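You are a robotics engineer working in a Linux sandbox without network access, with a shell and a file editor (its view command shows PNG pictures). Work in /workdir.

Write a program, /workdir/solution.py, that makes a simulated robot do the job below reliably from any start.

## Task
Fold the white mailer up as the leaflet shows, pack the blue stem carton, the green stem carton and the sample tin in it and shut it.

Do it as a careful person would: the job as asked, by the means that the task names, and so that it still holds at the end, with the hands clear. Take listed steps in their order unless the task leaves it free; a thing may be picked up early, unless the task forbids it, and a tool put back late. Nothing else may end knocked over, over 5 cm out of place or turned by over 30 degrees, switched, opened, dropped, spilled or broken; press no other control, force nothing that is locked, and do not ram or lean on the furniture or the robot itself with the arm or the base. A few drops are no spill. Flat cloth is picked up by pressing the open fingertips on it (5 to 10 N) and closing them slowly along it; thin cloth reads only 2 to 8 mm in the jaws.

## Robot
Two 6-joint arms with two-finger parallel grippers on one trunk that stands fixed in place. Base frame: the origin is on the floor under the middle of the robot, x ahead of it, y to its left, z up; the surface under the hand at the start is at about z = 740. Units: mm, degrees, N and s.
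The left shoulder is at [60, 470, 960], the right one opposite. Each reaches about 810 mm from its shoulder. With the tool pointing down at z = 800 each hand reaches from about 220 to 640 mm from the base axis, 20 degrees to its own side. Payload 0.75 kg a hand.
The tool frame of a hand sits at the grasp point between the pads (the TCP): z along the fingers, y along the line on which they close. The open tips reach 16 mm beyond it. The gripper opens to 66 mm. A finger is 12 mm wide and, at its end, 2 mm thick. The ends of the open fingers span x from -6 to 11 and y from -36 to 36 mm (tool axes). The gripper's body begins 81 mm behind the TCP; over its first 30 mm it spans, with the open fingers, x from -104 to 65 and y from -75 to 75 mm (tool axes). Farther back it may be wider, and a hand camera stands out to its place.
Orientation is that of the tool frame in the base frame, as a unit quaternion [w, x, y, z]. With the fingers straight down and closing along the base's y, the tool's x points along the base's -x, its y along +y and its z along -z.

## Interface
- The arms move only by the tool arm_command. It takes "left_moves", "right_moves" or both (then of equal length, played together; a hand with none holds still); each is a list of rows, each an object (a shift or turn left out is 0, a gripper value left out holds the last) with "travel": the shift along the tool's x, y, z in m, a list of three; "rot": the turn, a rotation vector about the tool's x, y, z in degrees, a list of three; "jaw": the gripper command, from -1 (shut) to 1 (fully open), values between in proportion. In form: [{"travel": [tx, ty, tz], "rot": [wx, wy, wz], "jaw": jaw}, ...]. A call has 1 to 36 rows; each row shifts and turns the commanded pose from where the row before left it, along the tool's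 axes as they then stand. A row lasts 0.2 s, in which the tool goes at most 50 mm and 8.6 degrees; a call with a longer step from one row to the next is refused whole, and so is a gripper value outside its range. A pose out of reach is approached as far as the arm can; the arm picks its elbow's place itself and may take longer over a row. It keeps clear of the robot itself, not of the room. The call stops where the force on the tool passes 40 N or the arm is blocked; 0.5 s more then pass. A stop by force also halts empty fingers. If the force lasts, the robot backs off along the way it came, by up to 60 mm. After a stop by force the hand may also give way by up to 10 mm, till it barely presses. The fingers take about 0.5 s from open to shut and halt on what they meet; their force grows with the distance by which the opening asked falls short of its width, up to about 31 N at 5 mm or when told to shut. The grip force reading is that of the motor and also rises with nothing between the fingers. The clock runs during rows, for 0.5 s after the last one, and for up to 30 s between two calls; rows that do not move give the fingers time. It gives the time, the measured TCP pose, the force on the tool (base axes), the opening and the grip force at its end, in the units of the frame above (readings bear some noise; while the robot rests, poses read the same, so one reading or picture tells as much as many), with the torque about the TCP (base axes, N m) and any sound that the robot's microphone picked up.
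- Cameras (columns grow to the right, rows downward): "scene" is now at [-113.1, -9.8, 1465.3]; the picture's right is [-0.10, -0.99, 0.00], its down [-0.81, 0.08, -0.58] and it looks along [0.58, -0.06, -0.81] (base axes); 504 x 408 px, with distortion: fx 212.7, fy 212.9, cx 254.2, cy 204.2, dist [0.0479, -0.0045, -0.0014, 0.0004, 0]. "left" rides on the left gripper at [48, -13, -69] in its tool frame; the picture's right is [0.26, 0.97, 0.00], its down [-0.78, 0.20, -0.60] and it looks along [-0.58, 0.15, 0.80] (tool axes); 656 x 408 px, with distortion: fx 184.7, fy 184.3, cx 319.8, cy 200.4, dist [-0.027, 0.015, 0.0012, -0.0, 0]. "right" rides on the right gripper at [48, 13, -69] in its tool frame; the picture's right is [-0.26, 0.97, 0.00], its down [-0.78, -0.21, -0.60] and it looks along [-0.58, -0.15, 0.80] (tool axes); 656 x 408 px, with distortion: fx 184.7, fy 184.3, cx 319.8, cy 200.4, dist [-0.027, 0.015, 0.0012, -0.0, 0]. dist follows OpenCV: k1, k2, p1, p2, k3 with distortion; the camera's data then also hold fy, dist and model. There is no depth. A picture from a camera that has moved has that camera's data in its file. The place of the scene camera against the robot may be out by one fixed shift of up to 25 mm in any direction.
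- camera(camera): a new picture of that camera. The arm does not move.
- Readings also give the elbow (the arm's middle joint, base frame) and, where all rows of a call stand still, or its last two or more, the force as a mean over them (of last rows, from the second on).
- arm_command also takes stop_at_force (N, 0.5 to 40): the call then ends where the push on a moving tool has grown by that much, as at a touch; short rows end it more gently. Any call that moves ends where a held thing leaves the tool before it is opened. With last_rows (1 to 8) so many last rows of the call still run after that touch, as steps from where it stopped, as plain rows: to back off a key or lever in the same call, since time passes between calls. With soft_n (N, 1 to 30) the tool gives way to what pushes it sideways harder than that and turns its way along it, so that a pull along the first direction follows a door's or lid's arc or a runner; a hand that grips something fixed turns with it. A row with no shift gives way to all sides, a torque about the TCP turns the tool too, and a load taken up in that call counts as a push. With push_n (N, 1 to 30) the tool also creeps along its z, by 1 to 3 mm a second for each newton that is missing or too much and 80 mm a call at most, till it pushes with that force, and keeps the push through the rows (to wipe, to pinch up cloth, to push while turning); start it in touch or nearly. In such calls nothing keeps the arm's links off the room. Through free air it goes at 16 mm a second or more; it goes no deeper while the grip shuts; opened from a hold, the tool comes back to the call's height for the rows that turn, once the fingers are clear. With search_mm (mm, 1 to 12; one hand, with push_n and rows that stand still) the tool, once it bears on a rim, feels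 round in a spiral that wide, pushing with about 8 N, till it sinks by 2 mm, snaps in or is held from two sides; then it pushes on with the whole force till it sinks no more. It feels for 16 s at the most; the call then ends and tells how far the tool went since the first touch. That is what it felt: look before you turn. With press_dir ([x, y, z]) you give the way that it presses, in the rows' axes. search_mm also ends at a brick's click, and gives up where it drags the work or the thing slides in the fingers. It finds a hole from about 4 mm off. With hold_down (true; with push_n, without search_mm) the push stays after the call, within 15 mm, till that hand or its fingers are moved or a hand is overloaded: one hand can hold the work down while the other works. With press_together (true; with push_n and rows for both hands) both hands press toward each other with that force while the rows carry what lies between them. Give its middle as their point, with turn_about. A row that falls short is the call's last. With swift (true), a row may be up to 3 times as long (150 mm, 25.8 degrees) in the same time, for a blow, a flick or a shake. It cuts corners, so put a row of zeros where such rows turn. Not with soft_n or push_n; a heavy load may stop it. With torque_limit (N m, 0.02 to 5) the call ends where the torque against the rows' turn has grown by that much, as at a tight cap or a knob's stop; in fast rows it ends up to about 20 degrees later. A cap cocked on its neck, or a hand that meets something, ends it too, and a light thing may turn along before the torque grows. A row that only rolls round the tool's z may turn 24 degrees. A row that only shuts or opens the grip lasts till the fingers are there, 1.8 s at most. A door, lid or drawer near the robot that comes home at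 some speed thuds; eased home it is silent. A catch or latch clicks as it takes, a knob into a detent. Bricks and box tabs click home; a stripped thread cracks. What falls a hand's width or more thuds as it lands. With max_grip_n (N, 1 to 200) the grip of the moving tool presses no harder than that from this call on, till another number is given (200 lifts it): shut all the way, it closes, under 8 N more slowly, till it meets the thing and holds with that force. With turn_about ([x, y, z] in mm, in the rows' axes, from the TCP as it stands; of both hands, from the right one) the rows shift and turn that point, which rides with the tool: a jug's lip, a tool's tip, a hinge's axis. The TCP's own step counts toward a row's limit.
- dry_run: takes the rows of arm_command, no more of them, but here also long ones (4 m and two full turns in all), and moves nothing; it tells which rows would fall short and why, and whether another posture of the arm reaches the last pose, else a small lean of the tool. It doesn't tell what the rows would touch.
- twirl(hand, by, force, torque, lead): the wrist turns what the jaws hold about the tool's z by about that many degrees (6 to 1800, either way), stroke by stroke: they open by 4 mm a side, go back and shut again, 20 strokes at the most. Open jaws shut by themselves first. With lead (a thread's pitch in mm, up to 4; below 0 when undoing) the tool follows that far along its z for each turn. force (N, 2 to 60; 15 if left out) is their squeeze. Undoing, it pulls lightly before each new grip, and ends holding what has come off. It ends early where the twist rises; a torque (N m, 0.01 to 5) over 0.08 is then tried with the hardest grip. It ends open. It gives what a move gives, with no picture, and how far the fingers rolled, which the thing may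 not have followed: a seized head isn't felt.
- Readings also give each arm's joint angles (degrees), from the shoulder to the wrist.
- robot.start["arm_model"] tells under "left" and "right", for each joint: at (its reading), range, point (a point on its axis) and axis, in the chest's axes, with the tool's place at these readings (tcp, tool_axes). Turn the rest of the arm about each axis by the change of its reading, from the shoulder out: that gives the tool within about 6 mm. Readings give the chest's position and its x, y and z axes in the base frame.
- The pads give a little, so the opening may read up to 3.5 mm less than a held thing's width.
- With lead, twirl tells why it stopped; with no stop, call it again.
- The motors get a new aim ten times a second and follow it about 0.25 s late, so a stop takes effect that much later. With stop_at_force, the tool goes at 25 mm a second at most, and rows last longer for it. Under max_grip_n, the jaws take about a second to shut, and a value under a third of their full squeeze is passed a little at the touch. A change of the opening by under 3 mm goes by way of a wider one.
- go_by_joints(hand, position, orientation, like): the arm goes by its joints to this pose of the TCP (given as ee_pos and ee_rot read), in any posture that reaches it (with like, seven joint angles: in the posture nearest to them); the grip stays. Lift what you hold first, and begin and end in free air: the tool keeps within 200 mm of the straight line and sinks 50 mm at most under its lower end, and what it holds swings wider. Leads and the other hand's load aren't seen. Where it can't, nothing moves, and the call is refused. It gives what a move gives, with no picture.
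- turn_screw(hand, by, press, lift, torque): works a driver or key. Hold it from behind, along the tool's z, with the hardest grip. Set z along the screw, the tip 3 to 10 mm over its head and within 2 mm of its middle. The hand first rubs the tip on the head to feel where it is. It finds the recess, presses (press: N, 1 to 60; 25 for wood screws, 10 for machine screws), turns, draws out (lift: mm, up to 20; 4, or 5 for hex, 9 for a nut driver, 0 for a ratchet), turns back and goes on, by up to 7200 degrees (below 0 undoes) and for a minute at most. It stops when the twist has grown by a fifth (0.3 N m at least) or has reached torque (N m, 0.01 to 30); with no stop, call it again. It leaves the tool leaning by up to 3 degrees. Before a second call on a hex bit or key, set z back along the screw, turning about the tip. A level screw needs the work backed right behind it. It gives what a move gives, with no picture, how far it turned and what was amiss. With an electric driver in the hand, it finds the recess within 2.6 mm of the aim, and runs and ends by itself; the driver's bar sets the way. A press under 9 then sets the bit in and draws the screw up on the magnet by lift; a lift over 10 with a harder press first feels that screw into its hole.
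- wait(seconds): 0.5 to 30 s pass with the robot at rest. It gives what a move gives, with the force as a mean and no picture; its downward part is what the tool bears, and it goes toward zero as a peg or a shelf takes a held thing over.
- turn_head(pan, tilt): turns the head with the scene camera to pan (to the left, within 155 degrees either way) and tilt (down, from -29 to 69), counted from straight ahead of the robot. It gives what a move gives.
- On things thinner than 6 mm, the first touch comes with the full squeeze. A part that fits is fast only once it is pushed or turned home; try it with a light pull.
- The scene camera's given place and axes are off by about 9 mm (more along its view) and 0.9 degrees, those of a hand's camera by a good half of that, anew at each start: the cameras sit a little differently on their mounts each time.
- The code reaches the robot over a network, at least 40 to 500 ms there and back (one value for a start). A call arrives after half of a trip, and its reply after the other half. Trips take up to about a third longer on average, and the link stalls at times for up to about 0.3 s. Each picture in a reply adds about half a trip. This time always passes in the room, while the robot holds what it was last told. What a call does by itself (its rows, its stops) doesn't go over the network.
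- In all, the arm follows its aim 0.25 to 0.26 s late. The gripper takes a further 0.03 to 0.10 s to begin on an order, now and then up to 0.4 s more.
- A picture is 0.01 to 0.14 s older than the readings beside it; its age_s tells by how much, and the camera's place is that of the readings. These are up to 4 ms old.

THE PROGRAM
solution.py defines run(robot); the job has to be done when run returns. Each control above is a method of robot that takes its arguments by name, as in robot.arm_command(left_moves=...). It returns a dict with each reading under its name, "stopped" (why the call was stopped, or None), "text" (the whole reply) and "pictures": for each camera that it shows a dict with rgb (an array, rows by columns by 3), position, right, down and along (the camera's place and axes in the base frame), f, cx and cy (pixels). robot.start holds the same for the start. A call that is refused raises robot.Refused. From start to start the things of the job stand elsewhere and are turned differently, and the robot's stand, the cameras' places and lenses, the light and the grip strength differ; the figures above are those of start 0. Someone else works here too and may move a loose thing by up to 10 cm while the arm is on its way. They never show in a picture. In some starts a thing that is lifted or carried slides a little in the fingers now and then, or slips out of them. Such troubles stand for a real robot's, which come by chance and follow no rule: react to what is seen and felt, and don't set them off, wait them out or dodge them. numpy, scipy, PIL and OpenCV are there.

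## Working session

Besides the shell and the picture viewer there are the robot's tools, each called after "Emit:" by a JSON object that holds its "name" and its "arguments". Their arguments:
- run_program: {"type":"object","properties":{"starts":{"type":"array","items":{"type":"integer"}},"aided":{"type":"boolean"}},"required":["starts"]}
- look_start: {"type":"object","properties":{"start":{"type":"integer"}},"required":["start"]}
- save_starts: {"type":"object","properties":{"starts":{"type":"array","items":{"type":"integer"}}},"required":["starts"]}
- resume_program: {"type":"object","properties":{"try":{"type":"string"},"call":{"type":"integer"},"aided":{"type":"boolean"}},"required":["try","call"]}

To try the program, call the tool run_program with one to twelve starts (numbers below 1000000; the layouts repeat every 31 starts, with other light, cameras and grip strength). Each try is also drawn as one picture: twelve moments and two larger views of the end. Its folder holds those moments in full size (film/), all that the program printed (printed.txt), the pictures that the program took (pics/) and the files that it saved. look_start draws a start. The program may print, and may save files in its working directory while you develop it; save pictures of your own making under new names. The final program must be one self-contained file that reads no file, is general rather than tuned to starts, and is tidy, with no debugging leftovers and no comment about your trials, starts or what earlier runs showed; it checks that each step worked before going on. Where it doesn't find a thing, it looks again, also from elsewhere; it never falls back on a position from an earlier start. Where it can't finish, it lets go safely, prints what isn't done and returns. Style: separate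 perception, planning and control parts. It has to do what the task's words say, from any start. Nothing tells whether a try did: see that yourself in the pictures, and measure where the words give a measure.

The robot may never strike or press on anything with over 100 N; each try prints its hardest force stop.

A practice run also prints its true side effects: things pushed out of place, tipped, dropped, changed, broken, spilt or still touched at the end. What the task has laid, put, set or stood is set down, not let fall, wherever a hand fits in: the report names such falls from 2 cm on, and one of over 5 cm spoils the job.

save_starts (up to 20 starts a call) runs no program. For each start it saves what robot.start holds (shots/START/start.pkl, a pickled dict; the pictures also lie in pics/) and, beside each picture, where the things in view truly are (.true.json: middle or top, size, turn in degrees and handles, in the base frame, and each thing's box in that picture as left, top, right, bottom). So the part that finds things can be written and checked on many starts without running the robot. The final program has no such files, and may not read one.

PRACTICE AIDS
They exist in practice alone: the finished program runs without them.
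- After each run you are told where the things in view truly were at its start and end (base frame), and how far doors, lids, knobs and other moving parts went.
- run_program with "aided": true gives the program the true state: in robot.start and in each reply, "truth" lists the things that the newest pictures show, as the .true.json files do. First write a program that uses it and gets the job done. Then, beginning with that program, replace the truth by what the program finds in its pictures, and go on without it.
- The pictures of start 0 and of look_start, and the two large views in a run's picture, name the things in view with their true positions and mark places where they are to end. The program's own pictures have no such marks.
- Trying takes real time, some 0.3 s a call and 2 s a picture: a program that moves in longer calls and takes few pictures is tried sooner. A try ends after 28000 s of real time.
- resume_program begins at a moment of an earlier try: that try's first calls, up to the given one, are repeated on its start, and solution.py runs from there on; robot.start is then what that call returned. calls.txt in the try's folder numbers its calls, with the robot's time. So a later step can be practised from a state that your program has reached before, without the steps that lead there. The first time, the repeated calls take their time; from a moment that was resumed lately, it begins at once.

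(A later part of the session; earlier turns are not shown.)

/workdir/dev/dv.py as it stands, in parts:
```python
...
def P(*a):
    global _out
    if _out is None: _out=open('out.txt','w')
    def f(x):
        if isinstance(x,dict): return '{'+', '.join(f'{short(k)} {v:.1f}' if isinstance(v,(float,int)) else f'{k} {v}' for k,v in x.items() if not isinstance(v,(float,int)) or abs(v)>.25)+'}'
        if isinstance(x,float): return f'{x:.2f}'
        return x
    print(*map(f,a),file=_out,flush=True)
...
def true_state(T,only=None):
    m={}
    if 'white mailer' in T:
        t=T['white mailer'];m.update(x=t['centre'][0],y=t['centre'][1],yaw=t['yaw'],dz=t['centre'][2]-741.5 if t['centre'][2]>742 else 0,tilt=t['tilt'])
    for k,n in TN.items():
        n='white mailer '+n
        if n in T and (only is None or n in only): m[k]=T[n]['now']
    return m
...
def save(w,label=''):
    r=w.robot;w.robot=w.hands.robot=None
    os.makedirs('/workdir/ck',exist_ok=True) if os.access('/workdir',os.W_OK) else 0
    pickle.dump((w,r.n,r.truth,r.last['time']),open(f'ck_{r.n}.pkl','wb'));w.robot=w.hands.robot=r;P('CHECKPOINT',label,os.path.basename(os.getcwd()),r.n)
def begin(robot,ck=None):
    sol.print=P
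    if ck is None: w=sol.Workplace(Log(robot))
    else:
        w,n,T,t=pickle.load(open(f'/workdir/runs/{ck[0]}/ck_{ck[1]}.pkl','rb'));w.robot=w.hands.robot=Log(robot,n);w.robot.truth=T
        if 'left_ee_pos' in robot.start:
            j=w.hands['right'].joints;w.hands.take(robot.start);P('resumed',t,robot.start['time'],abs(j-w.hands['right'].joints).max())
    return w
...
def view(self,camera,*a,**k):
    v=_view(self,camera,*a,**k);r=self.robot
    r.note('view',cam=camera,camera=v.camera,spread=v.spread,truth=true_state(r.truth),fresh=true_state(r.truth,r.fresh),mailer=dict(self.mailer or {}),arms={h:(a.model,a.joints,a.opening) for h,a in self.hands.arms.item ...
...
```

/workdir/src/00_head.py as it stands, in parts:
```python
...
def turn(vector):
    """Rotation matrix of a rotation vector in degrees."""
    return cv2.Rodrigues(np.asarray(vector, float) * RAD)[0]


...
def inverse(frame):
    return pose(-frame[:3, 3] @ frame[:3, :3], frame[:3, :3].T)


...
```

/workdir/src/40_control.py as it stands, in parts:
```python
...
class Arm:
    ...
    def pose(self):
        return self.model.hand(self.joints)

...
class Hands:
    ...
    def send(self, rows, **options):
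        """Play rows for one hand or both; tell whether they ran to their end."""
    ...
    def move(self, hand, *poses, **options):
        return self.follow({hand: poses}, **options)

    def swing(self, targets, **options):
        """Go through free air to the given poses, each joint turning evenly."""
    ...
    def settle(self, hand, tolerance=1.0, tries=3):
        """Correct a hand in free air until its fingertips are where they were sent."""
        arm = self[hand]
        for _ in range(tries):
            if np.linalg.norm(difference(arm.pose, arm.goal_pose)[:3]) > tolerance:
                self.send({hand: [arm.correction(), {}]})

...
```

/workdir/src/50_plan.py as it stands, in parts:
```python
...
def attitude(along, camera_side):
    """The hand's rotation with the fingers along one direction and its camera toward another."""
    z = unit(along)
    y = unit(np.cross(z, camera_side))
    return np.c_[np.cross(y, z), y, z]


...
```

```bash
cd /workdir && cat src/40_control.py src/50_plan.py src/60_job.py dev/dv.py solution.py
```

```text
# ======================================================================
# Control: soft arms that follow paths of the true fingertips
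# ======================================================================

JOINT_STIFFNESS = np.array([4.0, 4.6, 4.0, 0.8, 1.5, 0.5])  # N m per degree
FINEST_STEP = np.array([0.06, 0.1, 0.15, 0.3, 0.25, 0.5])  # degrees
TRIM_RANGE = np.array([10.0, 20.0, 5.0, 2.0, 2.0, 2.0])  # degrees of travel over which a trim fades
ROWS_PER_CALL = 36
FAST, STEADY, SLOW = 36.0, 12.0, 5.0  # mm per row


def reported_tool(reply, hand):
    w, x, y, z = reply[f"{hand}_ee_rot"]
    return pose(reply[f"{hand}_ee_pos"], Rotation.from_quat((x, y, z, w)).as_matrix())


class Arm:
    """One arm's readings and commands; it aims ahead of the sag and friction of its joints."""

    def __init__(self, hand, start):
        self.name = hand
        shoulder = np.add(start["chest position"], start["arm_model"][hand]["point"][1])
        mount = inverse(reported_tool(start, hand) @ TOOL_TO_TIP) @ reported_camera(start["pictures"][hand])
        self.model = ArmModel(shoulder, mount)
        self.mirror = np.sign(start["arm_model"][hand]["axis"][0][2])
        # How far each joint rests beyond its aim after it went down (first row) or up.
        self.lag_table = np.array([(0.18, 0.0, 0.55, 0.4, 0.45, 0.3), (-0.18, 0.5, -0.3, -0.2, -0.15, -0.3)])
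        self.lag_samples = []
        self.read(start)
        self.restart()

    def read(self, reply):
        waist, shoulder, _, elbow, roll, pitch, twist = reply[f"{self.name}_joint angles"]
        joints = np.array([waist * self.mirror, shoulder, elbow - 90, roll * self.mirror, pitch, twist * self.mirror])
        hand, jacobian = self.model.jacobian(joints, 0 * self.model.errors)
        miss = difference(reported_tool(reply, self.name) @ TOOL_TO_TIP, hand)
        self.joints = joints + np.linalg.solve(jacobian.T @ jacobian + 4 * np.eye(6), jacobian.T @ miss)
        self.opening = reply[f"{self.name}_grip_width"]

    def restart(self):
        """Take the measured pose as the commanded one, as the robot does after a stop."""
        self.aim, self.goal = self.joints.copy(), self.joints.copy()
        self.way, self.push, self.trim = np.zeros(6), np.zeros(3), np.zeros((2, 6))

    @property
    def pose(self):
        return self.model.hand(self.joints)

    @property
    def goal_pose(self):
        return self.model.hand(self.goal)

    def lifting_lag(self, joints):
        return np.array([0, 0.25 * self.model.weight_torques(joints)[1], 0, 0, 0, 0])

    def learn_lag(self):
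        """Refine the lag table after a move through free air."""
        lag = self.joints - self.aim - self.lifting_lag(self.joints) * (self.way < 0)
        self.lag_samples = self.lag_samples or [self.lag_table.copy()] * 2
        self.lag_samples.append(np.where([self.way < -0.99, self.way > 0.99], lag, np.nan))
        middle = np.nanmedian(self.lag_samples, 0)
        self.lag_table = np.nanmean(np.clip(self.lag_samples, middle - 0.5, middle + 0.5), 0)

    def correction(self):
        """The command row that takes out what the last move through free air has missed."""
        wanted = self.goal
        self.trim += np.where([self.way < -0.99, self.way > 0.99], self.joints - wanted, 0)
        self.goal = np.where(np.abs(self.joints - wanted) > FINEST_STEP, self.joints, wanted)
        return self.row_to(wanted, self.push)

    def row_to(self, joints, push):
        """The command row that brings the arm to these joints while it pushes with a force."""
        self.way = np.clip(self.way + (joints - self.goal) / 0.08, -1, 1)
        self.trim *= np.exp(-np.abs(joints - self.goal) / TRIM_RANGE)
        down, up = self.lag_table + self.trim + (self.lifting_lag(joints), np.zeros(6))
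        lag = (up + down) / 2 + self.way * (up - down) / 2
        torques = self.model.jacobian(joints)[1][:3].T @ push / RAD / 1000
        aim = joints - lag + torques / JOINT_STIFFNESS
        step = inverse(self.model.tool_as_read(self.aim)) @ self.model.tool_as_read(aim)
        self.aim, self.goal, self.push = aim, joints, push
        return {"travel": (step[:3, 3] / 1000).tolist(), "rot": turn_vector(step[:3, :3]).tolist()}


class Hands:
    """Moves one hand or both along straight lines between poses."""

    def __init__(self, robot):
        self.robot = robot
        self.arms = {hand: Arm(hand, robot.start) for hand in HANDS}
        self.heard = []

    def __getitem__(self, hand):
        return self.arms[hand]

    def take(self, reply):
        for arm in self.arms.values():
            arm.read(reply)
        return reply

    def send(self, rows, **options):
        """Play rows for one hand or both; tell whether they ran to their end."""
        count = len(next(iter(rows.values())))
        for first in range(0, count, ROWS_PER_CALL):
            moves = {f"{hand}_moves": part[first:first + ROWS_PER_CALL] for hand, part in rows.items()}
            if self.take(self.robot.arm_command(**moves, **options))["stopped"]:
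                for hand in rows:
                    self[hand].restart()
                return False
        return True

    def play(self, joint_paths, opening=None, push=None, **options):
        rows = {}
        for hand, path in joint_paths.items():
            arm = self[hand]
            pushes = np.linspace(arm.push, np.zeros(3) if push is None else push, min(len(path), 3) + 1)
            rows[hand] = [arm.row_to(joints, pushes[min(index + 1, len(pushes) - 1)])
                          for index, joints in enumerate(path)]
            if opening is not None:
                rows[hand][0]["jaw"] = float(np.clip(2 * opening / FULL_OPENING - 1, -1, 1))
        return self.send(rows, **options)

    def follow(self, paths, pace=STEADY, **options):
        """Lead the hands through their lists of poses, reaching each pose together."""
        joint_paths = {hand: [self[hand].goal] for hand in paths}
        for targets in zip(*paths.values()):
            starts = [self[hand].model.hand(joint_paths[hand][-1]) for hand in paths]
            steps = [difference(target, start) for target, start in zip(targets, starts)]
            count = int(max(max(np.linalg.norm(step[:3]) / pace, np.linalg.norm(step[3:]) / 4.5) for step in steps)) + 1
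            for hand, start, step in zip(paths, starts, steps):
                for index in range(1, count + 1):
                    joints = self[hand].model.solve(nudged(start, step * index / count), joint_paths[hand][-1])
                    if joints is None or ArmModel.margin(joints) < -1:
                        raise StepFailed(f"the {hand} hand cannot reach that far")
                    joint_paths[hand].append(joints)
        return self.play({hand: path[1:] for hand, path in joint_paths.items()}, **options)

    def move(self, hand, *poses, **options):
        return self.follow({hand: poses}, **options)

    def swing(self, targets, **options):
        """Go through free air to the given poses, each joint turning evenly."""
        ends = {hand: self[hand].model.posture(target) for hand, target in targets.items()}
        count = 1
        for hand, end in ends.items():
            if end is None:
                raise StepFailed(f"the {hand} hand cannot reach that far")
            poses = [self[hand].model.hand(joints) for joints in np.linspace(self[hand].goal, end, 9)]
            for step in map(difference, poses[1:], poses):
                count = max(count, 8 * np.linalg.norm(step[:3]) / 28, 8 * np.linalg.norm(step[3:]) / 4.5)
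        done = self.play({hand: np.linspace(self[hand].goal, end, int(count) + 2)[1:] for hand, end in ends.items()},
                         **options)
        if done:
            self.rest()
            for hand in targets:
                self[hand].learn_lag()
        return done

    def settle(self, hand, tolerance=1.0, tries=3):
        """Correct a hand in free air until its fingertips are where they were sent."""
        arm = self[hand]
        for _ in range(tries):
            if np.linalg.norm(difference(arm.pose, arm.goal_pose)[:3]) > tolerance:
                self.send({hand: [arm.correction(), {}]})

    def restart_at(self, hand, target):
        """Go through free air by an absolute command, which makes the commanded pose known."""
        arm = self[hand]
        joints = arm.model.posture(target)
        tool = arm.model.tool_as_read(joints)
        x, y, z, w = Rotation.from_matrix(tool[:3, :3]).as_quat().tolist()
        waist, shoulder, elbow, roll, pitch, twist = (joints * (arm.mirror, 1, 1, arm.mirror, 1, arm.mirror)).tolist()
        way = np.sign(joints - arm.joints)
        self.take(self.robot.go_by_joints(hand=hand, position=tool[:3, 3].tolist(), orientation=[w, x, y, z],
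                                          like=[waist, shoulder, 0, elbow + 90, roll, pitch, twist]))
        arm.restart()
        arm.aim, arm.way = joints, way

    def rest(self, seconds=0.5):
        return self.take(self.robot.wait(seconds=seconds))

    def grip(self, hand, opening, **options):
        jaw = float(np.clip(2 * opening / FULL_OPENING - 1, -1, 1))
        return self.send({hand: [{"jaw": jaw}, {}]}, **options)
# ======================================================================
# Planning
# ======================================================================


def attitude(along, camera_side):
    """The hand's rotation with the fingers along one direction and its camera toward another."""
    z = unit(along)
    y = unit(np.cross(z, camera_side))
    return np.c_[np.cross(y, z), y, z]


def parking_pose(hand):
    return pose((330, -SIDE[hand] * 400, TABLE_Z + 240), attitude(-UP, -X_AXIS))


def survey_poses(model, mailer, count=9):
    """Poses from which a hand's camera sees the flat blank, chosen to reveal the arm's errors."""
    middle = apply(mailer.frame, (0, 40, 0))
    outward = unit((middle - model.shoulder) * (1, 1, 0))
    sideways = np.cross(UP, outward)
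    random = np.random.default_rng(0)
    options = []
    for _ in range(3000):
        lean, sway, twist, ahead, aside, height = random.uniform((-.4, -.8, -170, -130, -130, 70),
                                                                 (1.1, .8, 170, 100, 130, 160))
        rotation = attitude(lean * outward + sway * sideways - UP, -outward) @ turn(UP * twist)
        target = pose(middle + ahead * outward + aside * sideways + height * UP, rotation)
        camera = target @ model.camera_mount
        sight = camera[:3, :3] @ unit((0, -0.25, 1))
        if sight[2] > -0.7 or sight @ unit(middle - camera[:3, 3]) < 0.93:
            continue
        joints = model.posture(target)
        if joints is not None and model.margin(joints) > 8 and joints[4] > 20 and (target[0, 3] > 340 or height > 130):
            effects = [difference(model.camera(joints, errors), camera)
                       for errors in model.errors + np.diag(ArmModel.ERROR_SPREAD) * 0.1]
            options.append((target, joints, np.array(effects) * 10 / np.repeat((0.5, 0.15), 3)))
        if len(options) == 80:
            break
    information, chosen = np.eye(len(ArmModel.ERROR_SPREAD)), []
    for _ in range(min(count, len(options))):
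        gains = [np.linalg.slogdet(information + effects @ effects.T)[1] for _, _, effects in options]
        chosen.append(options.pop(int(np.argmax(gains))))
        information = information + chosen[-1][2] @ chosen[-1][2].T
    return [target for target, joints, _ in sorted(chosen, key=lambda option: option[1][5])]
# ======================================================================
# The job
# ======================================================================


class Workplace:
    """The robot's hands and cameras, and what it knows of the mailer."""

    def __init__(self, robot):
        self.robot = robot
        self.hands = Hands(robot)
        self.mailer = None
        self.scene_step = np.zeros(6)

    def view(self, camera, spread=(0.5, 0.15)):
        picture = self.robot.camera(camera=camera)["pictures"][camera]
        if camera == "scene":
            view = View(picture, nudged(reported_camera(picture), self.scene_step), spread)
        else:
            view = View(picture, self.hands[camera].model.camera(self.hands[camera].joints), spread)
        for hand, arm in self.hands.arms.items():
            blocks = arm.model.blocks(arm.joints, arm.opening)
            view.hide(blocks[:4] if hand == camera else blocks)
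        return view

    def calibrate(self):
        for hand in HANDS:
            self.hands.restart_at(hand, parking_pose(hand))
        self.hands.take(self.robot.turn_head(pan=-10, tilt=52))
        scene = self.view("scene", (9, 0.9))
        fit = find_flat_blank(scene)
        print('scene', fit.agreement, fit.mailer)
        calibration = Calibration({hand: self.hands[hand].model for hand in HANDS}, fit.mailer)
        for hand in ("right", "left"):
            arm, views = self.hands[hand], []
            for target in survey_poses(arm.model, calibration.mailer):
                self.hands.swing({hand: target})
                known = sum(sighting[0] == hand for sighting in calibration.sightings)
                views.append(self.view(hand, (10, 6 if known < 3 else 2)))
                fit = locate_camera(views[-1], calibration.mailer)
                print(hand, round(fit.agreement, 2), fit.found.sum())
                if fit.agreement > 0.85 and fit.found.sum() > 100:
                    calibration.add_sighting(hand, arm.joints, fit)
                    calibration.solve()
            mount, information, agreement = locate_fingers(views, arm.model.camera_mount, arm.opening)
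            print('fingers', agreement, difference(mount, arm.model.camera_mount), arm.model.errors[13:])
            calibration.add_mount(hand, mount, information)
            print(calibration.solve(), arm.model.errors)
            self.hands.swing({hand: parking_pose(hand)})
        self.mailer = calibration.mailer
        fit = locate_camera(scene, self.mailer)
        self.scene_step = difference(fit.cameras[0], scene.reported)
        print('scene', fit.agreement, self.scene_step, self.mailer)
"""dev harness: loads src/*.py as module `sol`, logs calls, keeps checkpoints"""
import sys,glob,types,pickle,os,time,numpy as np
np.set_printoptions(suppress=True,linewidth=200,precision=2)
sol=types.ModuleType('sol');sys.modules['sol']=sol
for f in sorted(glob.glob('/workdir/src/*.py')): exec(compile(open(f).read(),f,'exec'),sol.__dict__)
globals().update({k:v for k,v in sol.__dict__.items() if not k.startswith('__')})
def load(p):
    out=[];f=open(p,'rb')
    while True:
        try: out.append(pickle.load(f))
        except EOFError: return out
class Log:
    def __init__(s,robot,n=0):
        s.r=robot; s.start=robot.start; s.Refused=robot.Refused; s.f=open('log.pkl','wb'); pickle.dump(('start',{},robot.start),s.f); s.last=robot.start; s.n=n; s.truth={}; s.w=None; s.fresh=set()
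    def note(s,name,**k):
        pickle.dump(('note',dict(name=name,n=s.n,**k),None),s.f); s.f.flush()
    def __getattr__(s,n):
        def f(**k):
            r=getattr(s.r,n)(**k); s.n+=1; pickle.dump((n,dict(k,n=s.n),r),s.f); s.f.flush()
            if 'left_ee_pos' in r: s.last=r
            if r.get('stopped'): P('STOP',s.n,r['stopped'][:95])
            for l in r['text'].split('\n'):
                if n!='camera' and not l.startswith(('time','left_','right_','chest','head','stop','left joints','right joints')): P('  >>',s.n,l)
            if r.get('truth'):
                s.fresh={t['name'] for t in r['truth']}; s.truth.update({t['name']:t for t in r['truth']})
            return r
        return f
_out=None
def P(*a):
    global _out
    if _out is None: _out=open('out.txt','w')
    def f(x):
        if isinstance(x,dict): return '{'+', '.join(f'{short(k)} {v:.1f}' if isinstance(v,(float,int)) else f'{k} {v}' for k,v in x.items() if not isinstance(v,(float,int)) or abs(v)>.25)+'}'
        if isinstance(x,float): return f'{x:.2f}'
        return x
    print(*map(f,a),file=_out,flush=True)
def short(k): return k.replace('left ','L').replace('right ','R').replace('front ear','fe').replace('back ear','be')
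TN={'front':'front wall','back':'back wall','lid':'lid','tuck':'tuck flap'}
for s_ in HANDS: TN.update({f'{s_} front ear':f'{s_} front ear',f'{s_} back ear':f'{s_} back ear',f'{s_} wing':f'{s_} lid wing',f'{s_} outer':f'{s_} outer wall',f'{s_} top':f'{s_} wall top',f'{s_} inner':f'{s_} inner wall'})
def true_state(T,only=None):
    m={}
    if 'white mailer' in T:
        t=T['white mailer'];m.update(x=t['centre'][0],y=t['centre'][1],yaw=t['yaw'],dz=t['centre'][2]-741.5 if t['centre'][2]>742 else 0,tilt=t['tilt'])
    for k,n in TN.items():
        n='white mailer '+n
        if n in T and (only is None or n in only): m[k]=T[n]['now']
    return m
def tell(w,label=''):
    r=w.robot;P(r.n,label,'t',r.last['time'],true_state(r.truth,r.fresh))
    r.note('state',label=label,truth=true_state(r.truth),mailer=dict(w.mailer or {}),arms={h:(a.model,a.joints,a.opening) for h,a in w.hands.arms.items()})
def tips(w,*hs):
    B=inverse(w.mailer.frame)
    for h in hs or HANDS: P('    ',h,'tip',(B@w.hands[h].pose)[:3,3].round(1),'goal',(B@w.hands[h].goal_pose)[:3,3].round(1),'F',(B[:3,:3]@w.robot.last[h+'_contact_force']).round(),'w',w.hands[h].opening)
def save(w,label=''):
    r=w.robot;w.robot=w.hands.robot=None
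    os.makedirs('/workdir/ck',exist_ok=True) if os.access('/workdir',os.W_OK) else 0
    pickle.dump((w,r.n,r.truth,r.last['time']),open(f'ck_{r.n}.pkl','wb'));w.robot=w.hands.robot=r;P('CHECKPOINT',label,os.path.basename(os.getcwd()),r.n)
def begin(robot,ck=None):
    sol.print=P
    if ck is None: w=sol.Workplace(Log(robot))
    else:
        w,n,T,t=pickle.load(open(f'/workdir/runs/{ck[0]}/ck_{ck[1]}.pkl','rb'));w.robot=w.hands.robot=Log(robot,n);w.robot.truth=T
        if 'left_ee_pos' in robot.start:
            j=w.hands['right'].joints;w.hands.take(robot.start);P('resumed',t,robot.start['time'],abs(j-w.hands['right'].joints).max())
    return w
_view=sol.Workplace.view
def view(self,camera,*a,**k):
    v=_view(self,camera,*a,**k);r=self.robot
    r.note('view',cam=camera,camera=v.camera,spread=v.spread,truth=true_state(r.truth),fresh=true_state(r.truth,r.fresh),mailer=dict(self.mailer or {}),arms={h:(a.model,a.joints,a.opening) for h,a in self.hands.arms.items()});return v
sol.Workplace.view=view

_take=sol.Hands.take
def take(self,reply):
    r=_take(self,reply)
    if hasattr(self.robot,'note'): self.robot.note('servo',truth=true_state(self.robot.truth),d={h:(a.goal.copy(),a.aim.copy(),a.way.copy(),a.joints.copy(),a.push.copy(),a.opening) for h,a in self.arms.items()})
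    return r
sol.Hands.take=take
import sys; sys.path.insert(0,'/workdir/dev')
from dv import *
def run(robot):
    w=begin(robot,('009_start14',67)); H=w.hands
    B=w.mailer.frame
    RL=attitude((.6,.25,-1),(0,-1,0))
    H.swing({'left':B@pose((-20,0,60),RL)},opening=0)
    H.move('left',B@pose((-20,0,8),RL)); H.settle('left')
    H.move('left',B@pose((-20,0,1.5),RL),pace=3,push=-18*UP)
    H.swing({'right':B@pose((232,0,60),attitude(-UP,(0,-1,0)))},opening=0)
    def ang(): 
        t=true_state(w.robot.truth); return [t['right '+k] for k in('outer','top','inner')]
    for op,tilt,over in [(20,15,3),(20,30,3),(14,42,3),(20,15,7),(20,30,7),(14,42,7),(14,42,12),(0,35,2)]:
        R=turn((0,tilt,0))@attitude(-UP,(0,-1,0))
        def at(x,z): return B@pose((x,0,z+2*np.sin(tilt*RAD)),R)@pose((0,op/2,0))
        H.move('right',at(235,25),opening=op)
        w.mailer=Fit([w.view('right')],w.mailer,{'x':5,'y':5,'yaw':2,'right outer':2,'right inner':2}).mailer; B=w.mailer.frame
        P('variant',op,tilt,over,w.mailer)
        H.move('right',at(228,6)); H.settle('right')
        H.move('right',at(228,-1.5),pace=3,push=-2*UP)
        o=[]
        def show(): o.extend([(inverse(B)@H['right'].pose@pose((0,-op/2,0)))[[0,2],3].round(1),ang()])
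        show()
        H.move('right',at(220-over,-1.5),pace=3,push=-2*UP); show()
        for z in (2,6,14):
            H.move('right',at(220-over-z*.4,z),pace=2); show()
        H.move('right',at(220-over,2),at(235,2),at(235,25)); show(); P(*o)
```

```bash
cd /workdir && cat src/30_vision.py
```

```text
# ======================================================================
# Perception: pictures, and the mailer's edges in them
# ======================================================================


def reported_camera(picture):
    left, _, right = np.linalg.svd(np.c_[picture["right"], picture["down"], picture["along"]])
    return pose(picture["position"], left @ right)


class View:
    """A picture with its camera's place and a mask of what the robot hides."""

    def __init__(self, picture, camera, spread):
        self.rgb = np.asarray(picture["rgb"])
        self.shade = np.log(gaussian_filter(self.rgb.mean(2), 0.6) + 40)
        self.focal = np.array([picture["f"], picture.get("fy", picture["f"])])
        self.centre = np.array([picture["cx"], picture["cy"]])
        self.distortion = np.array(picture.get("dist", np.zeros(5)), float)
        self.camera, self.reported = camera, reported_camera(picture)
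        self.spread = np.repeat(spread, 3).astype(float)
        self.robot_depth = np.full(self.shade.shape, np.inf, np.float32)

    def with_shade(self, shade):
        other = copy.copy(self)
        other.shade = shade
        return other

    def pixels(self, points, camera=None):
        local = apply(inverse(self.camera if camera is None else camera), points)
        depth = np.maximum(local[..., 2], np.hypot(local[..., 0], local[..., 1]) / 2.6 + 1e-6)
        x, y = local[..., 0] / depth, local[..., 1] / depth
        k1, k2, p1, p2, k3 = self.distortion
        r2 = x * x + y * y
        radial = 1 + r2 * (k1 + r2 * (k2 + r2 * k3))
        return np.stack([x * radial + 2 * p1 * x * y + p2 * (r2 + 2 * x * x),
                         y * radial + 2 * p2 * x * y + p1 * (r2 + 2 * y * y)], -1) * self.focal + self.centre

    def hide(self, blocks, margin=3):
        """Note convex blocks of the robot that may stand in front of things."""
        share = np.linspace(0, 1, 9)[:, None, None, None]
        for block in blocks:
            points = (share * block[:, None] + (1 - share) * block[None]).reshape(-1, 3)
            local = apply(inverse(self.camera), points)
            ahead = local[:, 2] > 1
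            if ahead.sum() < 3:
                continue
            hull = cv2.convexHull(np.round(self.pixels(points[ahead])).astype(np.int32))
            cover = cv2.fillConvexPoly(np.zeros(self.shade.shape, np.uint8), hull, 1)
            cover = cv2.polylines(cover, [hull], True, 1, 2 * margin) > 0
            self.robot_depth[cover] = np.minimum(self.robot_depth[cover], np.linalg.norm(local[ahead], axis=1).min())

    def shows(self, points, camera=None):
        """Which points lie in the picture and not behind the robot."""
        camera = self.camera if camera is None else camera
        column, row = np.moveaxis(np.round(self.pixels(points, camera)).astype(int), -1, 0)
        height, width = self.shade.shape
        inside = (column > 2) & (column < width - 3) & (row > 2) & (row < height - 3)
        depth = self.robot_depth[row.clip(0, height - 1), column.clip(0, width - 1)]
        return inside & (np.linalg.norm(points - camera[:3, 3], axis=-1) < depth)

    def across(self, points, along, outward, camera=None):
        """Pixels of edge points, and the edges' outward normals in the picture."""
        pixels = self.pixels(points, camera)
        normals = unit(self.pixels(points + along, camera) - pixels)[:, ::-1] * (1, -1)
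        flip = np.sign(((self.pixels(points + outward, camera) - pixels) * normals).sum(1))
        return pixels, normals * flip[:, None]


def sample(image, pixels):
    return map_coordinates(image, [pixels[..., 1], pixels[..., 0]], order=1, mode="nearest")


def outline_samples(outline, spacing):
    """Points along a closed anticlockwise outline, with their tangents and outward normals."""
    points, tangents = [], []
    for start, end in zip(outline, np.roll(outline, -1, 0)):
        count = max(1, round(np.linalg.norm(end - start) / spacing))
        points += [start + (end - start) * (index + 0.5) / count for index in range(count)]
        tangents += [unit(end - start)] * count
    points, tangents = (np.pad(np.array(part), ((0, 0), (0, 1))) for part in (points, tangents))
    return points, tangents, np.cross(tangents, UP)


class CardEdges:
    """Sample points on the cut edges and creases of all panels."""

    def __init__(self, spacing=3.5):
        parts = []
        for index, (name, panel) in enumerate(PANELS.items()):
            joined = [other for key, other in PANELS.items() if key == panel.parent or other.parent == name]
            for outline in [panel.outline] + (SLOTS if name == "floor" else []):
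                points, along, outward = outline_samples(outline, spacing)
                crease = np.any([other.outside_by(points + 0.5 * outward) < 0 for other in joined], 0)
                parts.append((points, along, outward, crease, np.full(len(points), index)))
        self.points, self.along, self.outward, self.crease, self.panel = map(np.concatenate, zip(*parts))
        self.moved_by = np.zeros((len(PANELS), len(CREASES)), bool)
        for index, name in enumerate(PANELS):
            while name != "floor":
                self.moved_by[index, CREASES.index(name)] = True
                name = PANELS[name].parent

    def seen(self, frames, view, camera):
        """The samples that a camera sees, on the faces turned toward it."""
        own = np.array(list(frames.values()))[self.panel]
        along, outward, points = (np.einsum("nij,nj->ni", own[:, :3, :3], part)
                                  for part in (self.along, self.outward, self.points))
        points = points + own[:, :3, 3]
        facing = (unit(camera[:3, 3] - points) * own[:, :3, 2]).sum(1)
        points = points + own[:, :3, 2] * (HALF_THICK * np.sign(facing))[:, None]
        index = np.flatnonzero(view.shows(points, camera) & (np.abs(facing) > 0.12) & ~self.crease)
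        index = index[~behind_card(frames, camera[:3, 3], points[index], self.panel[index])]
        return index, points[index], along[index], outward[index]


def behind_card(frames, eye, points, own_panel=-1):
    """Which points a panel of the mailer hides from the eye."""
    hidden = np.zeros(len(points), bool)
    for index, (name, frame) in enumerate(frames.items()):
        start, ends = apply(inverse(frame), eye), apply(inverse(frame), points)
        crossing = np.flatnonzero((ends[:, 2] * start[2] < 0) & (own_panel != index))
        hits = start + (ends[crossing] - start) * (start[2] / (start[2] - ends[crossing, 2]))[:, None]
        hidden[crossing] |= PANELS[name].outside_by(hits) < 1.0
    return hidden


EDGES = CardEdges()


def find_steps(view, pixels, normals, reach):
    """Along each normal, the offset and strength of the best step from light to dark."""
    pitch = 0.25 if reach < 5 else 0.5
    offsets = np.arange(-reach - 1, reach + 1.01, pitch)
    profiles = np.exp(sample(view.shade, pixels[:, None] + normals[:, None] * offsets[:, None]))
    slopes = -gaussian_filter1d(profiles, 0.5 / pitch, axis=1, order=1, mode="nearest") / pitch
    slopes /= profiles.max(1, keepdims=True)
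    peaks = np.zeros_like(slopes)
    peaks[:, 1:-1] = slopes[:, 1:-1] * (slopes[:, 1:-1] >= np.maximum(slopes[:, :-2], slopes[:, 2:]))
    best = (np.sqrt(peaks.clip(0, 0.12)) * np.exp(-0.4 * (offsets / reach) ** 2)).argmax(1)
    return offsets[best], peaks[np.arange(len(best)), best]


def pull_on_points(view, camera, points, normals):
    """How far each pixel moves along its normal when its point moves along x, y and z."""
    pixels = view.pixels(points, camera)
    return np.stack([((view.pixels(points + 0.1 * axis, camera) - pixels) * normals).sum(1) * 10
                     for axis in np.eye(3)], 1)


class Fit:
    """The mailer's model, and the cameras' places, drawn onto the edges in some views."""

    def __init__(self, views, guess, spread, reaches=(10, 7, 5, 3, 2, 2)):
        self.views, self.mailer = views, Mailer(guess)
        self.camera_steps = np.zeros((len(views), 6))
        self.guess = np.array([guess[name] for name in FREEDOMS])
        spreads = [[spread.get(name, 1e-3) for name in FREEDOMS]] + [view.spread for view in views]
        self.prior = np.concatenate(spreads) ** -2.0
        for reach in reaches:
            self.improve(reach)

    @property
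    def cameras(self):
        return [nudged(view.camera, step) for view, step in zip(self.views, self.camera_steps)]

    def improve(self, reach):
        count = len(FREEDOMS)
        values = np.array([self.mailer[name] for name in FREEDOMS])
        self.information = np.diag(self.prior)
        gradient = -self.prior * np.r_[values - self.guess, self.camera_steps.ravel()]
        frames = self.mailer.panel_frames()
        pivots = np.array([apply(frames[name], PANELS[name].pivot) for name in CREASES])
        axes = np.array([frames[name][:3, :3] @ PANELS[name].axis for name in CREASES])
        self.expected, self.found = np.zeros((2, len(PANELS)))
        for number, (view, camera) in enumerate(zip(self.views, self.cameras)):
            index, points, along, outward = EDGES.seen(frames, view, camera)
            if len(index) == 0:
                continue
            pixels, normals = view.across(points, along, outward, camera)
            offsets, strength = find_steps(view, pixels, normals, reach)
            pull = pull_on_points(view, camera, points, normals)
            rows = np.zeros((len(index), len(self.prior)))
            rows[:, :6] = np.c_[pull, np.cross(points - frames["floor"][:3, 3], pull)]
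            swing = np.einsum("nkj,nj->nk", np.cross(axes, points[:, None] - pivots), pull)
            rows[:, 6:count] = swing * EDGES.moved_by[EDGES.panel[index]]
            rows[:, 3:count] *= RAD
            first = count + 6 * number
            rows[:, first:first + 6] = -np.c_[pull, np.cross(points - camera[:3, 3], pull) * RAD]
            scale = max(0.5, reach / 3)
            weights = np.clip(strength / 0.05, 0, 1) / (1 + (offsets / scale) ** 2) ** 2 / (2 * scale) ** 2
            self.information += rows.T @ (rows * weights[:, None])
            gradient += rows.T @ (weights * offsets)
            self.expected += np.bincount(EDGES.panel[index], minlength=len(PANELS))
            self.found += np.bincount(EDGES.panel[index], (strength > 0.02) & (np.abs(offsets) < 1.3), len(PANELS))
        step = np.linalg.solve(self.information, gradient)
        self.mailer = Mailer(zip(FREEDOMS, values + step[:count]))
        self.camera_steps += step[count:].reshape(-1, 6)

    @property
    def agreement(self):
        """The share of the edges in view that lie where the model has them."""
        return self.found.sum() / max(self.expected.sum(), 1)


def slopes_of(image, blur):
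    """The image's gradient, with strong edges levelled off."""
    slopes = np.array([gaussian_filter(image, blur, order=order) for order in ((0, 1), (1, 0))]) * blur
    return slopes / (np.hypot(*slopes) + 0.04)


def find_flat_blank(view):
    """Search the whole table for the outline of the flat blank."""
    cell, half = 4.0, 75
    xs, ys = np.arange(-100, 950, cell), np.arange(-800, 650, cell)
    grid = np.stack([*np.meshgrid(xs, ys), np.full((len(ys), len(xs)), TABLE_Z)], -1)
    slopes = (slopes_of(sample(view.shade, view.pixels(grid)), 1.5) * view.shows(grid)).astype(np.float32)
    beside = EDGES.points + 5 * EDGES.outward
    free = np.all([panel.outside_by(beside) > 0 for panel in PANELS.values()], 0)
    found = []
    for yaw in np.arange(-180, 180, 3.0):
        cells = np.round(EDGES.points[free] @ turn(UP * yaw).T / cell).astype(int) + half
        pattern = np.zeros((2, 2 * half + 1, 2 * half + 1), np.float32)
        pattern[:, cells[:, 1], cells[:, 0]] = -(EDGES.outward[free] @ turn(UP * yaw).T)[:, :2].T
        score = sum(cv2.matchTemplate(slope, part, cv2.TM_CCORR) for slope, part in zip(slopes, pattern))
        row, column = np.unravel_index(score.argmax(), score.shape)
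        found.append((score.max() / np.hypot(*pattern).sum(), xs[column + half], ys[row + half], yaw))
    _, x, y, yaw = max(found)
    return Fit([view], Mailer({"x": x, "y": y, "yaw": yaw}), {"x": 50, "y": 50, "yaw": 10}, (5, 4, 3, 2, 2))


def locate_camera(view, mailer):
    """Find where a hand's camera truly is from the flat blank that it sees."""
    _, points, along, outward = EDGES.seen(mailer.panel_frames(), view, view.camera)
    slopes = slopes_of(view.shade, 2.5) * np.isinf(view.robot_depth)
    _, normals = view.across(points, along, outward)
    angles = np.arange(-2.5 * view.spread[3], 2.51 * view.spread[3], 1.25)

    def score(step):
        pixels = view.pixels(points[::2], nudged(view.camera, step))
        return -sum(sample(slope, pixels) @ normal for slope, normal in zip(slopes, normals[::2].T))

    view.camera = nudged(view.camera, max((np.r_[0, 0, 0, view.camera[:3, :3] @ lean]
                                           for lean in cuboid(angles, angles, (-6, -3, 0, 3, 6))), key=score))
    view.spread = np.repeat((20.0, 5.0), 3)
    return Fit([view], mailer, {}, (14, 10, 8, 6, 4, 3, 2, 2))


def locate_fingers(views, mount, opening):
    """Find a camera's place on its hand from the outline of the open fingertips."""
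    near, far = np.array([4.85, 0, 0]), np.array([-4.85, 0, 0])
    edges = [(near, near + (7.2, 11.9, -30), (1, 1, 0.5)), (far, far + (-10.7, 2.8, -30), (-1, -1, 0)),
             (near, far, (0, -1, 1))]
    samples = [((start + (end - start) * share + (0, opening / 2, 0)) * (1, side, 1),
                unit(end - start) * (1, side, 1), np.multiply(outward, (1, side, 1)))
               for start, end, outward in edges for side in (-1, 1) for share in np.linspace(0.15, 0.85, 10)]
    points, along, outward = map(np.array, zip(*samples))
    view = views[0].with_shade(np.percentile([other.shade for other in views], 80, axis=0))
    slopes = slopes_of(view.shade, 2.0)
    _, normals = view.across(points, along, -outward, mount)
    shifts = cuboid(*[np.arange(-15, 15.1, 1.0)] * 3)
    pixels = view.pixels(points - shifts[:, None], mount)
    scores = -sum(sample(slope, pixels) @ normal for slope, normal in zip(slopes, normals.T))
    step = np.r_[shifts[scores.argmax()], 0, 0, 0]
    prior = np.repeat((20.0, 1.0), 3) ** -2
    for reach in (4, 3, 2, 2):
        camera = nudged(mount, step)
        pixels, normals = view.across(points, along, -outward, camera)
        offsets, strength = find_steps(view, pixels, normals, reach)
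        pull = pull_on_points(view, camera, points, normals)
        rows = -np.c_[pull, np.cross(points - camera[:3, 3], pull) * RAD]
        weights = np.clip(strength / 0.05, 0, 1) / (1 + offsets ** 2) ** 2
        information = rows.T @ (rows * weights[:, None]) + np.diag(prior)
        step += np.linalg.solve(information, rows.T @ (weights * offsets) - prior * step)
    return nudged(mount, step), information, weights.mean()


class Calibration:
    """Learns both arms' errors from where their cameras were found to be."""

    def __init__(self, models, mailer):
        self.models, self.mailer, self.first_guess = models, mailer, mailer
        self.sightings, self.mounts = [], {}

    @staticmethod
    def weight(information, floor):
        covariance = np.linalg.inv(information) + np.diag(np.repeat(floor, 3) ** 2)
        return np.linalg.cholesky(np.linalg.inv(covariance)).T

    def add_sighting(self, hand, joints, fit):
        on_blank = inverse(fit.mailer.frame) @ fit.cameras[0]
        self.sightings.append((hand, joints, on_blank, self.weight(fit.information[-6:, -6:], (0.3, 0.08))))

    def add_mount(self, hand, mount, information):
        self.mounts[hand] = mount, self.weight(information, (0.1, 0.02))

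    def unpack(self, values):
        place = {name: self.first_guess[name] + value for name, value in zip(("x", "y", "yaw"), values)}
        return self.first_guess.changed(place), dict(zip(HANDS, values[3:].reshape(2, -1)))

    def misfit(self, values):
        mailer, errors = self.unpack(values)
        frame = mailer.frame
        parts = [values[:3] / (20, 20, 3)] + [errors[hand] / ArmModel.ERROR_SPREAD for hand in HANDS]
        parts += [weight @ difference(self.models[hand].mount(errors[hand]), mount)
                  for hand, (mount, weight) in self.mounts.items()]
        parts += [weight @ difference(self.models[hand].camera(joints, errors[hand]), frame @ on_blank)
                  for hand, joints, on_blank, weight in self.sightings]
        return np.concatenate(parts)

    def solve(self):
        """Update the arms' models and the blank's place; give each sighting's misfit."""
        place = [self.mailer[name] - self.first_guess[name] for name in ("x", "y", "yaw")]
        values = np.concatenate([place] + [self.models[hand].errors for hand in HANDS])
        for tolerance in (np.inf, 6, 3):
            misfit = self.misfit(values)
            rows = np.array([self.misfit(values + 0.01 * axis) - misfit for axis in np.eye(len(values))]).T * 100
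            weights = 1 / np.sqrt(1 + (misfit / tolerance) ** 2)
            values -= np.linalg.lstsq(rows * weights[:, None], misfit * weights, rcond=None)[0]
        self.mailer, errors = self.unpack(values)
        for hand in HANDS:
            self.models[hand].errors = errors[hand]
        return np.sqrt((self.misfit(values)[-6 * len(self.sightings):].reshape(-1, 6) ** 2).mean(1))
```

View /workdir/start0/pics/000_scene.png

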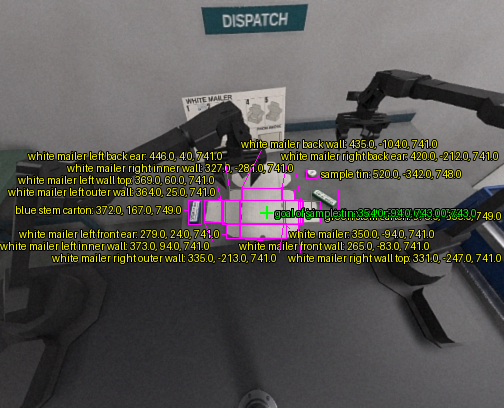

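```bash
cd /workdir && ls runs runs/010_start14 pics; cat shots/14/pics/*scene.true.json | head -c 3500; cat o; cat dev/mont.py
```

```text
pics:
m.png

runs:
003_start0
004_start0
005_start0
005_start21
006_start0
007_start0
008_start14
009_start14
010_start14

runs/010_start14:
calls.txt
film
film.png
log.pkl
out.txt
pics
printed.txt
solution.py
{"time_s": 0.0, "things": [{"name": "white mailer", "centre": [390.0, -103.0, 741.0], "size": [176.0, 108.0, 3.0], "yaw": -97.0, "tilt": 0, "foot_top_z": [740.0, 743.0], "box": [230, 231, 278, 257]}, {"name": "blue stem carton", "centre": [433.0, 169.0, 749.0], "size": [100.0, 34.0, 18.0], "yaw": 9.0, "tilt": 0, "foot_top_z": [740.0, 758.0], "box": [175, 231, 189, 257]}, {"name": "white mailer inside", "top": [394.0, -104.0, 743.0], "size": [132.0, 81.0], "yaw": -97.0}, {"name": "green stem carton", "centre": [411.0, -459.0, 749.0], "size": [100.0, 34.0, 18.0], "yaw": -29.0, "tilt": 0, "foot_top_z": [740.0, 758.0], "box": [331, 214, 342, 236]}, {"name": "sample tin", "centre": [474.0, -349.0, 748.0], "size": [41.0, 41.0, 17.0], "yaw": -98.0, "tilt": 0, "foot_top_z": [740.0, 757.0], "box": [301, 212, 311, 222]}, {"name": "white mailer right inner wall", "centre": [365.0, -291.0, 741.0], "handles": [[362.0, -314.0, 741.0]], "moves": "turns", "axis": [-0.99, 0.13, 0.0], "pivot": [369.0, -260.0, 741.0], "now": 0.0, "shut_open": [90.0, 0.0], "box": [291, 231, 311, 253]}, {"name": "white mailer right wall top", "centre": [370.0, -257.0, 741.0], "moves": "turns", "axis": [-0.99, 0.13, 0.0], "pivot": [370.0, -253.0, 741.0], "now": 0.0, "shut_open": [90.0, 0.0], "box": [289, 231, 295, 253]}, {"name": "white mailer right outer wall", "centre": [374.0, -222.0, 741.0], "moves": "turns", "axis": [-0.99, 0.13, 0.0], "pivot": [378.0, -191.0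, 741.0], "now": -0.0, "shut_open": [90.0, 0.0], "box": [274, 230, 294, 255]}, {"name": "white mailer right front ear", "centre": [292.0, -200.0, 741.0], "handles": [[294.0, -219.0, 741.0]], "moves": "turns", "axis": [-0.99, 0.13, 0.0], "pivot": [293.0, -176.0, 741.0], "now": -0.0, "shut_open": [90.0, 0.0], "box": [277, 254, 292, 270]}, {"name": "white mailer right back ear", "centre": [459.0, -222.0, 741.0], "handles": [[453.0, -240.0, 741.0]], "moves": "turns", "axis": [-0.99, 0.13, 0.0], "pivot": [464.0, -199.0, 741.0], "now": 0.0, "shut_open": [90.0, 0.0], "box": [272, 220, 285, 231]}, {"name": "white mailer left front ear", "centre": [321.0, 16.0, 741.0], "handles": [[327.0, 33.0, 741.0]], "moves": "turns", "axis": [0.99, -0.13, 0.0], "pivot": [315.0, -8.0, 741.0], "now": -0.0, "shut_open": [90.0, 0.0], "box": [217, 257, 231, 272]}, {"name": "white mailer right lid wing", "centre": [545.0, -225.0, 741.0], "handles": [[552.0, -249.0, 741.0]], "moves": "turns", "axis": [-0.99, 0.13, 0.0], "pivot": [546.0, -201.0, 741.0], "now": 0.0, "shut_open": [90.0, 0.0], "box": [267, 203, 281, 219]}, {"name": "white mailer left outer wall", "centre": [405.0, 16.0, 741.0], "moves": "turns", "axis": [0.99, -0.13, 0.0], "pivot": [401.0, -16.0, 741.0], "now": -0.0, "shut_open": [90.0, 0.0], "box": [213, 232, 231, 258]}, {"name": "white mailer left wall top", "centre": [410.0, 50.0, 741.0], "moves": "turns", "axis": [0.99, -0.13, 0.0], "pivot": [410.0, 47.0, 741.0], "now": 0.0, "shut_open": [90.0, 0.0], "box": [211, 234, 215, 257]}, {"name": "white mailer front wall", "centre": [305.0, -92.0, 741.0], "moves": "turns", "axis": [0.13, 0.99, 0.0], "pivot": [336.0, -96.0, 741.0], "now": 0.0, "shut_open": [90.0, 0.0], "box": [231, 254, 278, 273]}, {"name": "white mailer back wall", "centre":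 [475.0, -114.0, 741.0], "moves": "turns", "axis": [-0.13, -0.99, 0.0], "pivot": [443.0, -110.0, 741.0], "now": -0.0, "shut_open": [90.0, 0.0], "box": [232, 219, 274, 233]}]}#!/bin/bash
d=$(ls -d /workdir/runs/* | tail -1); n=$(basename $d | cut -d_ -f1); for d in /workdir/runs/${n}_*; do echo "== $d"; cat $d/out.txt; done; date +%T
import sys,glob,os
from PIL import Image,ImageDraw
def mont(files,cols=2,scale=1.0,out='/workdir/pics/m.png',gamma=1.0):
    ims=[]
    for f in files:
        im=Image.open(f).convert('RGB')
        if f.endswith('left.png') or f.endswith('right.png'): im=im.rotate(180)
        if gamma!=1: im=im.point(lambda v:255*(v/255)**gamma)
        im=im.resize((int(im.width*scale),int(im.height*scale)),Image.LANCZOS)
        ImageDraw.Draw(im).text((3,3),os.path.basename(f),fill=(255,255,0)); ims.append(im)
    w=max(i.width for i in ims);h=max(i.height for i in ims)
    W=Image.new('RGB',(w*min(cols,len(ims)),h*((len(ims)+cols-1)//cols)))
    for i,im in enumerate(ims): W.paste(im,((i%cols)*w,(i//cols)*h))
    W.save(out)
if __name__=='__main__':
    mont(sys.argv[4:],int(sys.argv[1]),float(sys.argv[2]),gamma=float(sys.argv[3]))
```

```bash
cd /workdir && cat > solution.py <<'E'
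import sys; sys.path.insert(0,'/workdir/dev')
from dv import *
def run(robot):
    w=begin(robot,('009_start14',67)); H=w.hands
    B=w.mailer.frame
    RL=attitude((.6,.25,-1),(0,-1,0))
    H.swing({'left':B@pose((-50,0,60),RL)},opening=0)
    H.move('left',B@pose((-50,0,8),RL)); H.settle('left')
    H.move('left',B@pose((-50,0,1.5),RL),pace=3,push=-18*UP)
    H.swing({'right':B@pose((232,0,60),attitude(-UP,(0,-1,0)))},opening=30)
    save(w)
    def ang(): 
        t=true_state(w.robot.truth); return [t['right '+k] for k in('outer','top','inner')]+[t['x'],t['y']]
    op=30
    def at(x,z,tilt,op=op): return B@pose((x,0,z),turn((0,tilt,0))@attitude(-UP,(0,-1,0)))@pose((0,op/2,0))
    def show(l=''): P(l,(inverse(B)@H['right'].pose@pose((0,-H['right'].opening/2,0)))[[0,2],3].round(1),H['right'].opening,w.robot.last['right_grasp_force'],ang(),(B[:3,:3].T@w.robot.last['right_contact_force']).round())
    T=30
    H.move('right',at(224,25,T),at(224,5,T)); H.settle('right')
    H.move('right',at(224,0,T),pace=3); H.settle('right',.4); show('down')
    H.send({'right':[{'jaw':-1},{},{}]},max_grip_n=3); show('closed')
    op=H['right'].opening
    for a in (2,4,7,10,14,18,22):
        H.move('right',at(88.3+131.7*np.cos(a*RAD),131.7*np.sin(a*RAD),T+min(a,15),op),pace=3); show(a)
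    w.view('right'); w.view('left')
    save(w)
E
```

```text
(no output)
```

Emit:
{"name": "resume_program", "arguments": {"try": "009_start14", "call": 67, "aided": true}}

```text
start 14: the program ran to its end; ended at 185 s after 25 calls; force stops 0; side effects: stem mailer is still touched; picture: runs/011_start14/film.png
truly, at the start (base frame, mm): white mailer middle [390.0, -103.0, 741.0], turned -97.0 degrees; blue stem carton middle [433.0, 169.0, 749.0], turned 9.0 degrees; white mailer inside top [394.0, -104.0, 743.0], turned -97.0 degrees; green stem carton middle [411.0, -459.0, 749.0], turned -29.0 degrees; sample tin middle [474.0, -349.0, 748.0], turned -98.0 degrees; white mailer right inner wall middle [365.0, -291.0, 741.0], turned to 0.0 degrees (shut 90.0, open 0.0); white mailer right wall top middle [370.0, -257.0, 741.0], turned to 0.0 degrees (shut 90.0, open 0.0); white mailer right outer wall middle [374.0, -222.0, 741.0], turned to -0.0 degrees (shut 90.0, open 0.0); white mailer right front ear middle [292.0, -200.0, 741.0], turned to -0.0 degrees (shut 90.0, open 0.0); white mailer right back ear middle [459.0, -222.0, 741.0], turned to 0.0 degrees (shut 90.0, open 0.0); white mailer left front ear middle [321.0, 16.0, 741.0], turned to -0.0 degrees (shut 90.0, open 0.0); white mailer right lid wing middle [545.0, -225.0, 741.0], turned to 0.0 degrees (shut 90.0, open 0.0); white mailer left outer wall middle [405.0, 16.0, 741.0], turned to -0.0 degrees (shut 90.0, open 0.0); white mailer left wall top middle [410.0, 50.0, 741.0], turned to 0.0 degrees (shut 90.0, open 0.0); white mailer front wall middle [305.0, -92.0, 741.0], turned to 0.0 degrees (shut 90.0, open 0.0); white mailer back wall middle [475.0,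 -114.0, 741.0], turned to -0.0 degrees (shut 90.0, open 0.0)
truly, at the end (base frame, mm): white mailer middle [390.0, -103.0, 741.0], turned -97.0 degrees; blue stem carton middle [433.0, 169.0, 749.0], turned 9.0 degrees; white mailer inside top [394.0, -104.0, 743.0], turned -97.0 degrees; green stem carton middle [411.0, -459.0, 749.0], turned -29.0 degrees; sample tin middle [474.0, -349.0, 748.0], turned -98.0 degrees; white mailer left outer wall middle [405.0, 16.0, 741.0], turned to 0.0 degrees (shut 90.0, open 0.0); white mailer right inner wall middle [365.0, -291.0, 742.0], turned to -0.0 degrees (shut 90.0, open 0.0); white mailer right wall top middle [370.0, -257.0, 742.0], turned to -0.0 degrees (shut 90.0, open 0.0); white mailer left wall top middle [410.0, 50.0, 742.0], turned to -0.0 degrees (shut 90.0, open 0.0); white mailer left front ear middle [321.0, 15.0, 742.0], turned to 0.0 degrees (shut 90.0, open 0.0); white mailer left back ear middle [487.0, -7.0, 742.0], turned to 0.0 degrees (shut 90.0, open 0.0); white mailer front wall middle [305.0, -92.0, 742.0], turned to 0.0 degrees (shut 90.0, open 0.0); white mailer back wall middle [475.0, -115.0, 741.0], turned to 0.0 degrees (shut 90.0, open 0.0); white mailer right outer wall middle [374.0, -222.0, 741.0], turned to 0.0 degrees (shut 90.0, open 0.0); white mailer left inner wall middle [415.0, 84.0, 742.0], turned to -0.0 degrees (shut 90.0, open 0.0); white mailer right back ear middle [459.0, -222.0, 742.0], turned to -0.0 degrees (shut 90.0, open 0.0)
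truly, parts that move: white mailer right inner wall turns from 90 (shut) to 0 (open) degrees: 0 at the start, 0 to 0 on the way, -0 at the end; white mailer right wall top turns from 90 (shut) to 0 (open) degrees: 0 at the start, 0 to 0 on the way, -0 at the end; white mailer right outer wall turns from 90 (shut) to 0 (open) degrees: -0 at the start, -0 to -0 on the way, 0 at the end; white mailer right front ear turns from 90 (shut) to 0 (open) degrees: -0 at the start, -0 to -0 on the way, 0 at the end; white mailer right back ear turns from 90 (shut) to 0 (open) degrees: 0 at the start, 0 to 0 on the way, -0 at the end; white mailer left front ear turns from 90 (shut) to 0 (open) degrees: -0 at the start, -0 to -0 on the way, 0 at the end; white mailer right lid wing turns from 90 (shut) to 0 (open) degrees: 0 at the start, 0 to 0 on the way, 0 at the end; white mailer left outer wall turns from 90 (shut) to 0 (open) degrees: -0 at the start, -0 to -0 on the way, 0 at the end
```

```bash
cd /workdir && ./o
```

```text
== /workdir/runs/011_start14
resumed 150.50 150.50 0.01
CHECKPOINT  011_start14 74
down [225.3  -0. ] 30.00 0.00 [0.0, -0.0, -0.0, 390.0, -103.0] [-1.  1. -9.]
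closed [212.3   7.8] 0.00 5.00 [0.0, -0.0, -0.0, 390.0, -103.0] [-1.  3. -8.]
2 [219.3   6. ] 0.00 5.60 [0.0, -0.0, -0.0, 390.0, -103.0] [-1.  1.  4.]
4 [219.2   9.6] 0.00 5.20 [0.0, -0.0, -0.0, 390.0, -103.0] [-3.  7. -8.]
7 [219.4  15.8] 0.00 5.10 [0.0, -0.0, -0.0, 390.0, -103.0] [-3.  8. -9.]
10 [218.7  23. ] 0.00 4.30 [0.0, -0.0, -0.0, 390.0, -103.0] [-3.  8. -8.]
14 [216.4  33.3] 0.00 5.20 [0.0, -0.0, -0.0, 390.0, -103.0] [-2.  1.  1.]
18 [214.2  40.3] 0.00 4.90 [0.0, -0.0, -0.0, 390.0, -103.0] [ -1.   7. -10.]
22 [211.3  48.8] 0.00 4.60 [0.0, -0.0, -0.0, 390.0, -103.0] [ -1.   6. -10.]
CHECKPOINT  011_start14 92
13:59:31
```

```bash
cd /workdir && cat > solution.py <<'E'
import sys; sys.path.insert(0,'/workdir/dev')
from dv import *
def run(robot):
    w=begin(robot,('011_start14',74)); H=w.hands
    B=w.mailer.frame
    def ang(): 
        t=true_state(w.robot.truth); return [t['right '+k] for k in('outer','top','inner')]+[t['x'],t['y']]
    op=46
    def at(x,z,tilt,op=op): return B@pose((x,0,z),turn((0,tilt,0))@attitude(-UP,(0,-1,0)))@pose((0,op/2,0))
    def show(l=''): P(l,(inverse(B)@H['right'].pose@pose((0,-H['right'].opening/2,0)))[[0,2],3].round(1),H['right'].opening,w.robot.last['right_grasp_force'],ang(),(B[:3,:3].T@w.robot.last['right_contact_force']).round())
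    T=10
    H.move('right',at(224,25,T),at(224,5,T),opening=op); H.settle('right')
    H.move('right',at(224,-1.5,T),pace=3,push=-2*UP); show('down')
    H.send({'right':[{'jaw':-1},{},{}]},max_grip_n=3); show('closed')
    op=H['right'].opening
    for a in (2,4,7,10,14,18,22):
        H.move('right',at(88.3+131.7*np.cos(a*RAD),131.7*np.sin(a*RAD),T+a*1.5,op),pace=3); show(a)
    w.view('right'); w.view('left')
    save(w)
E
```

```text
(no output)
```

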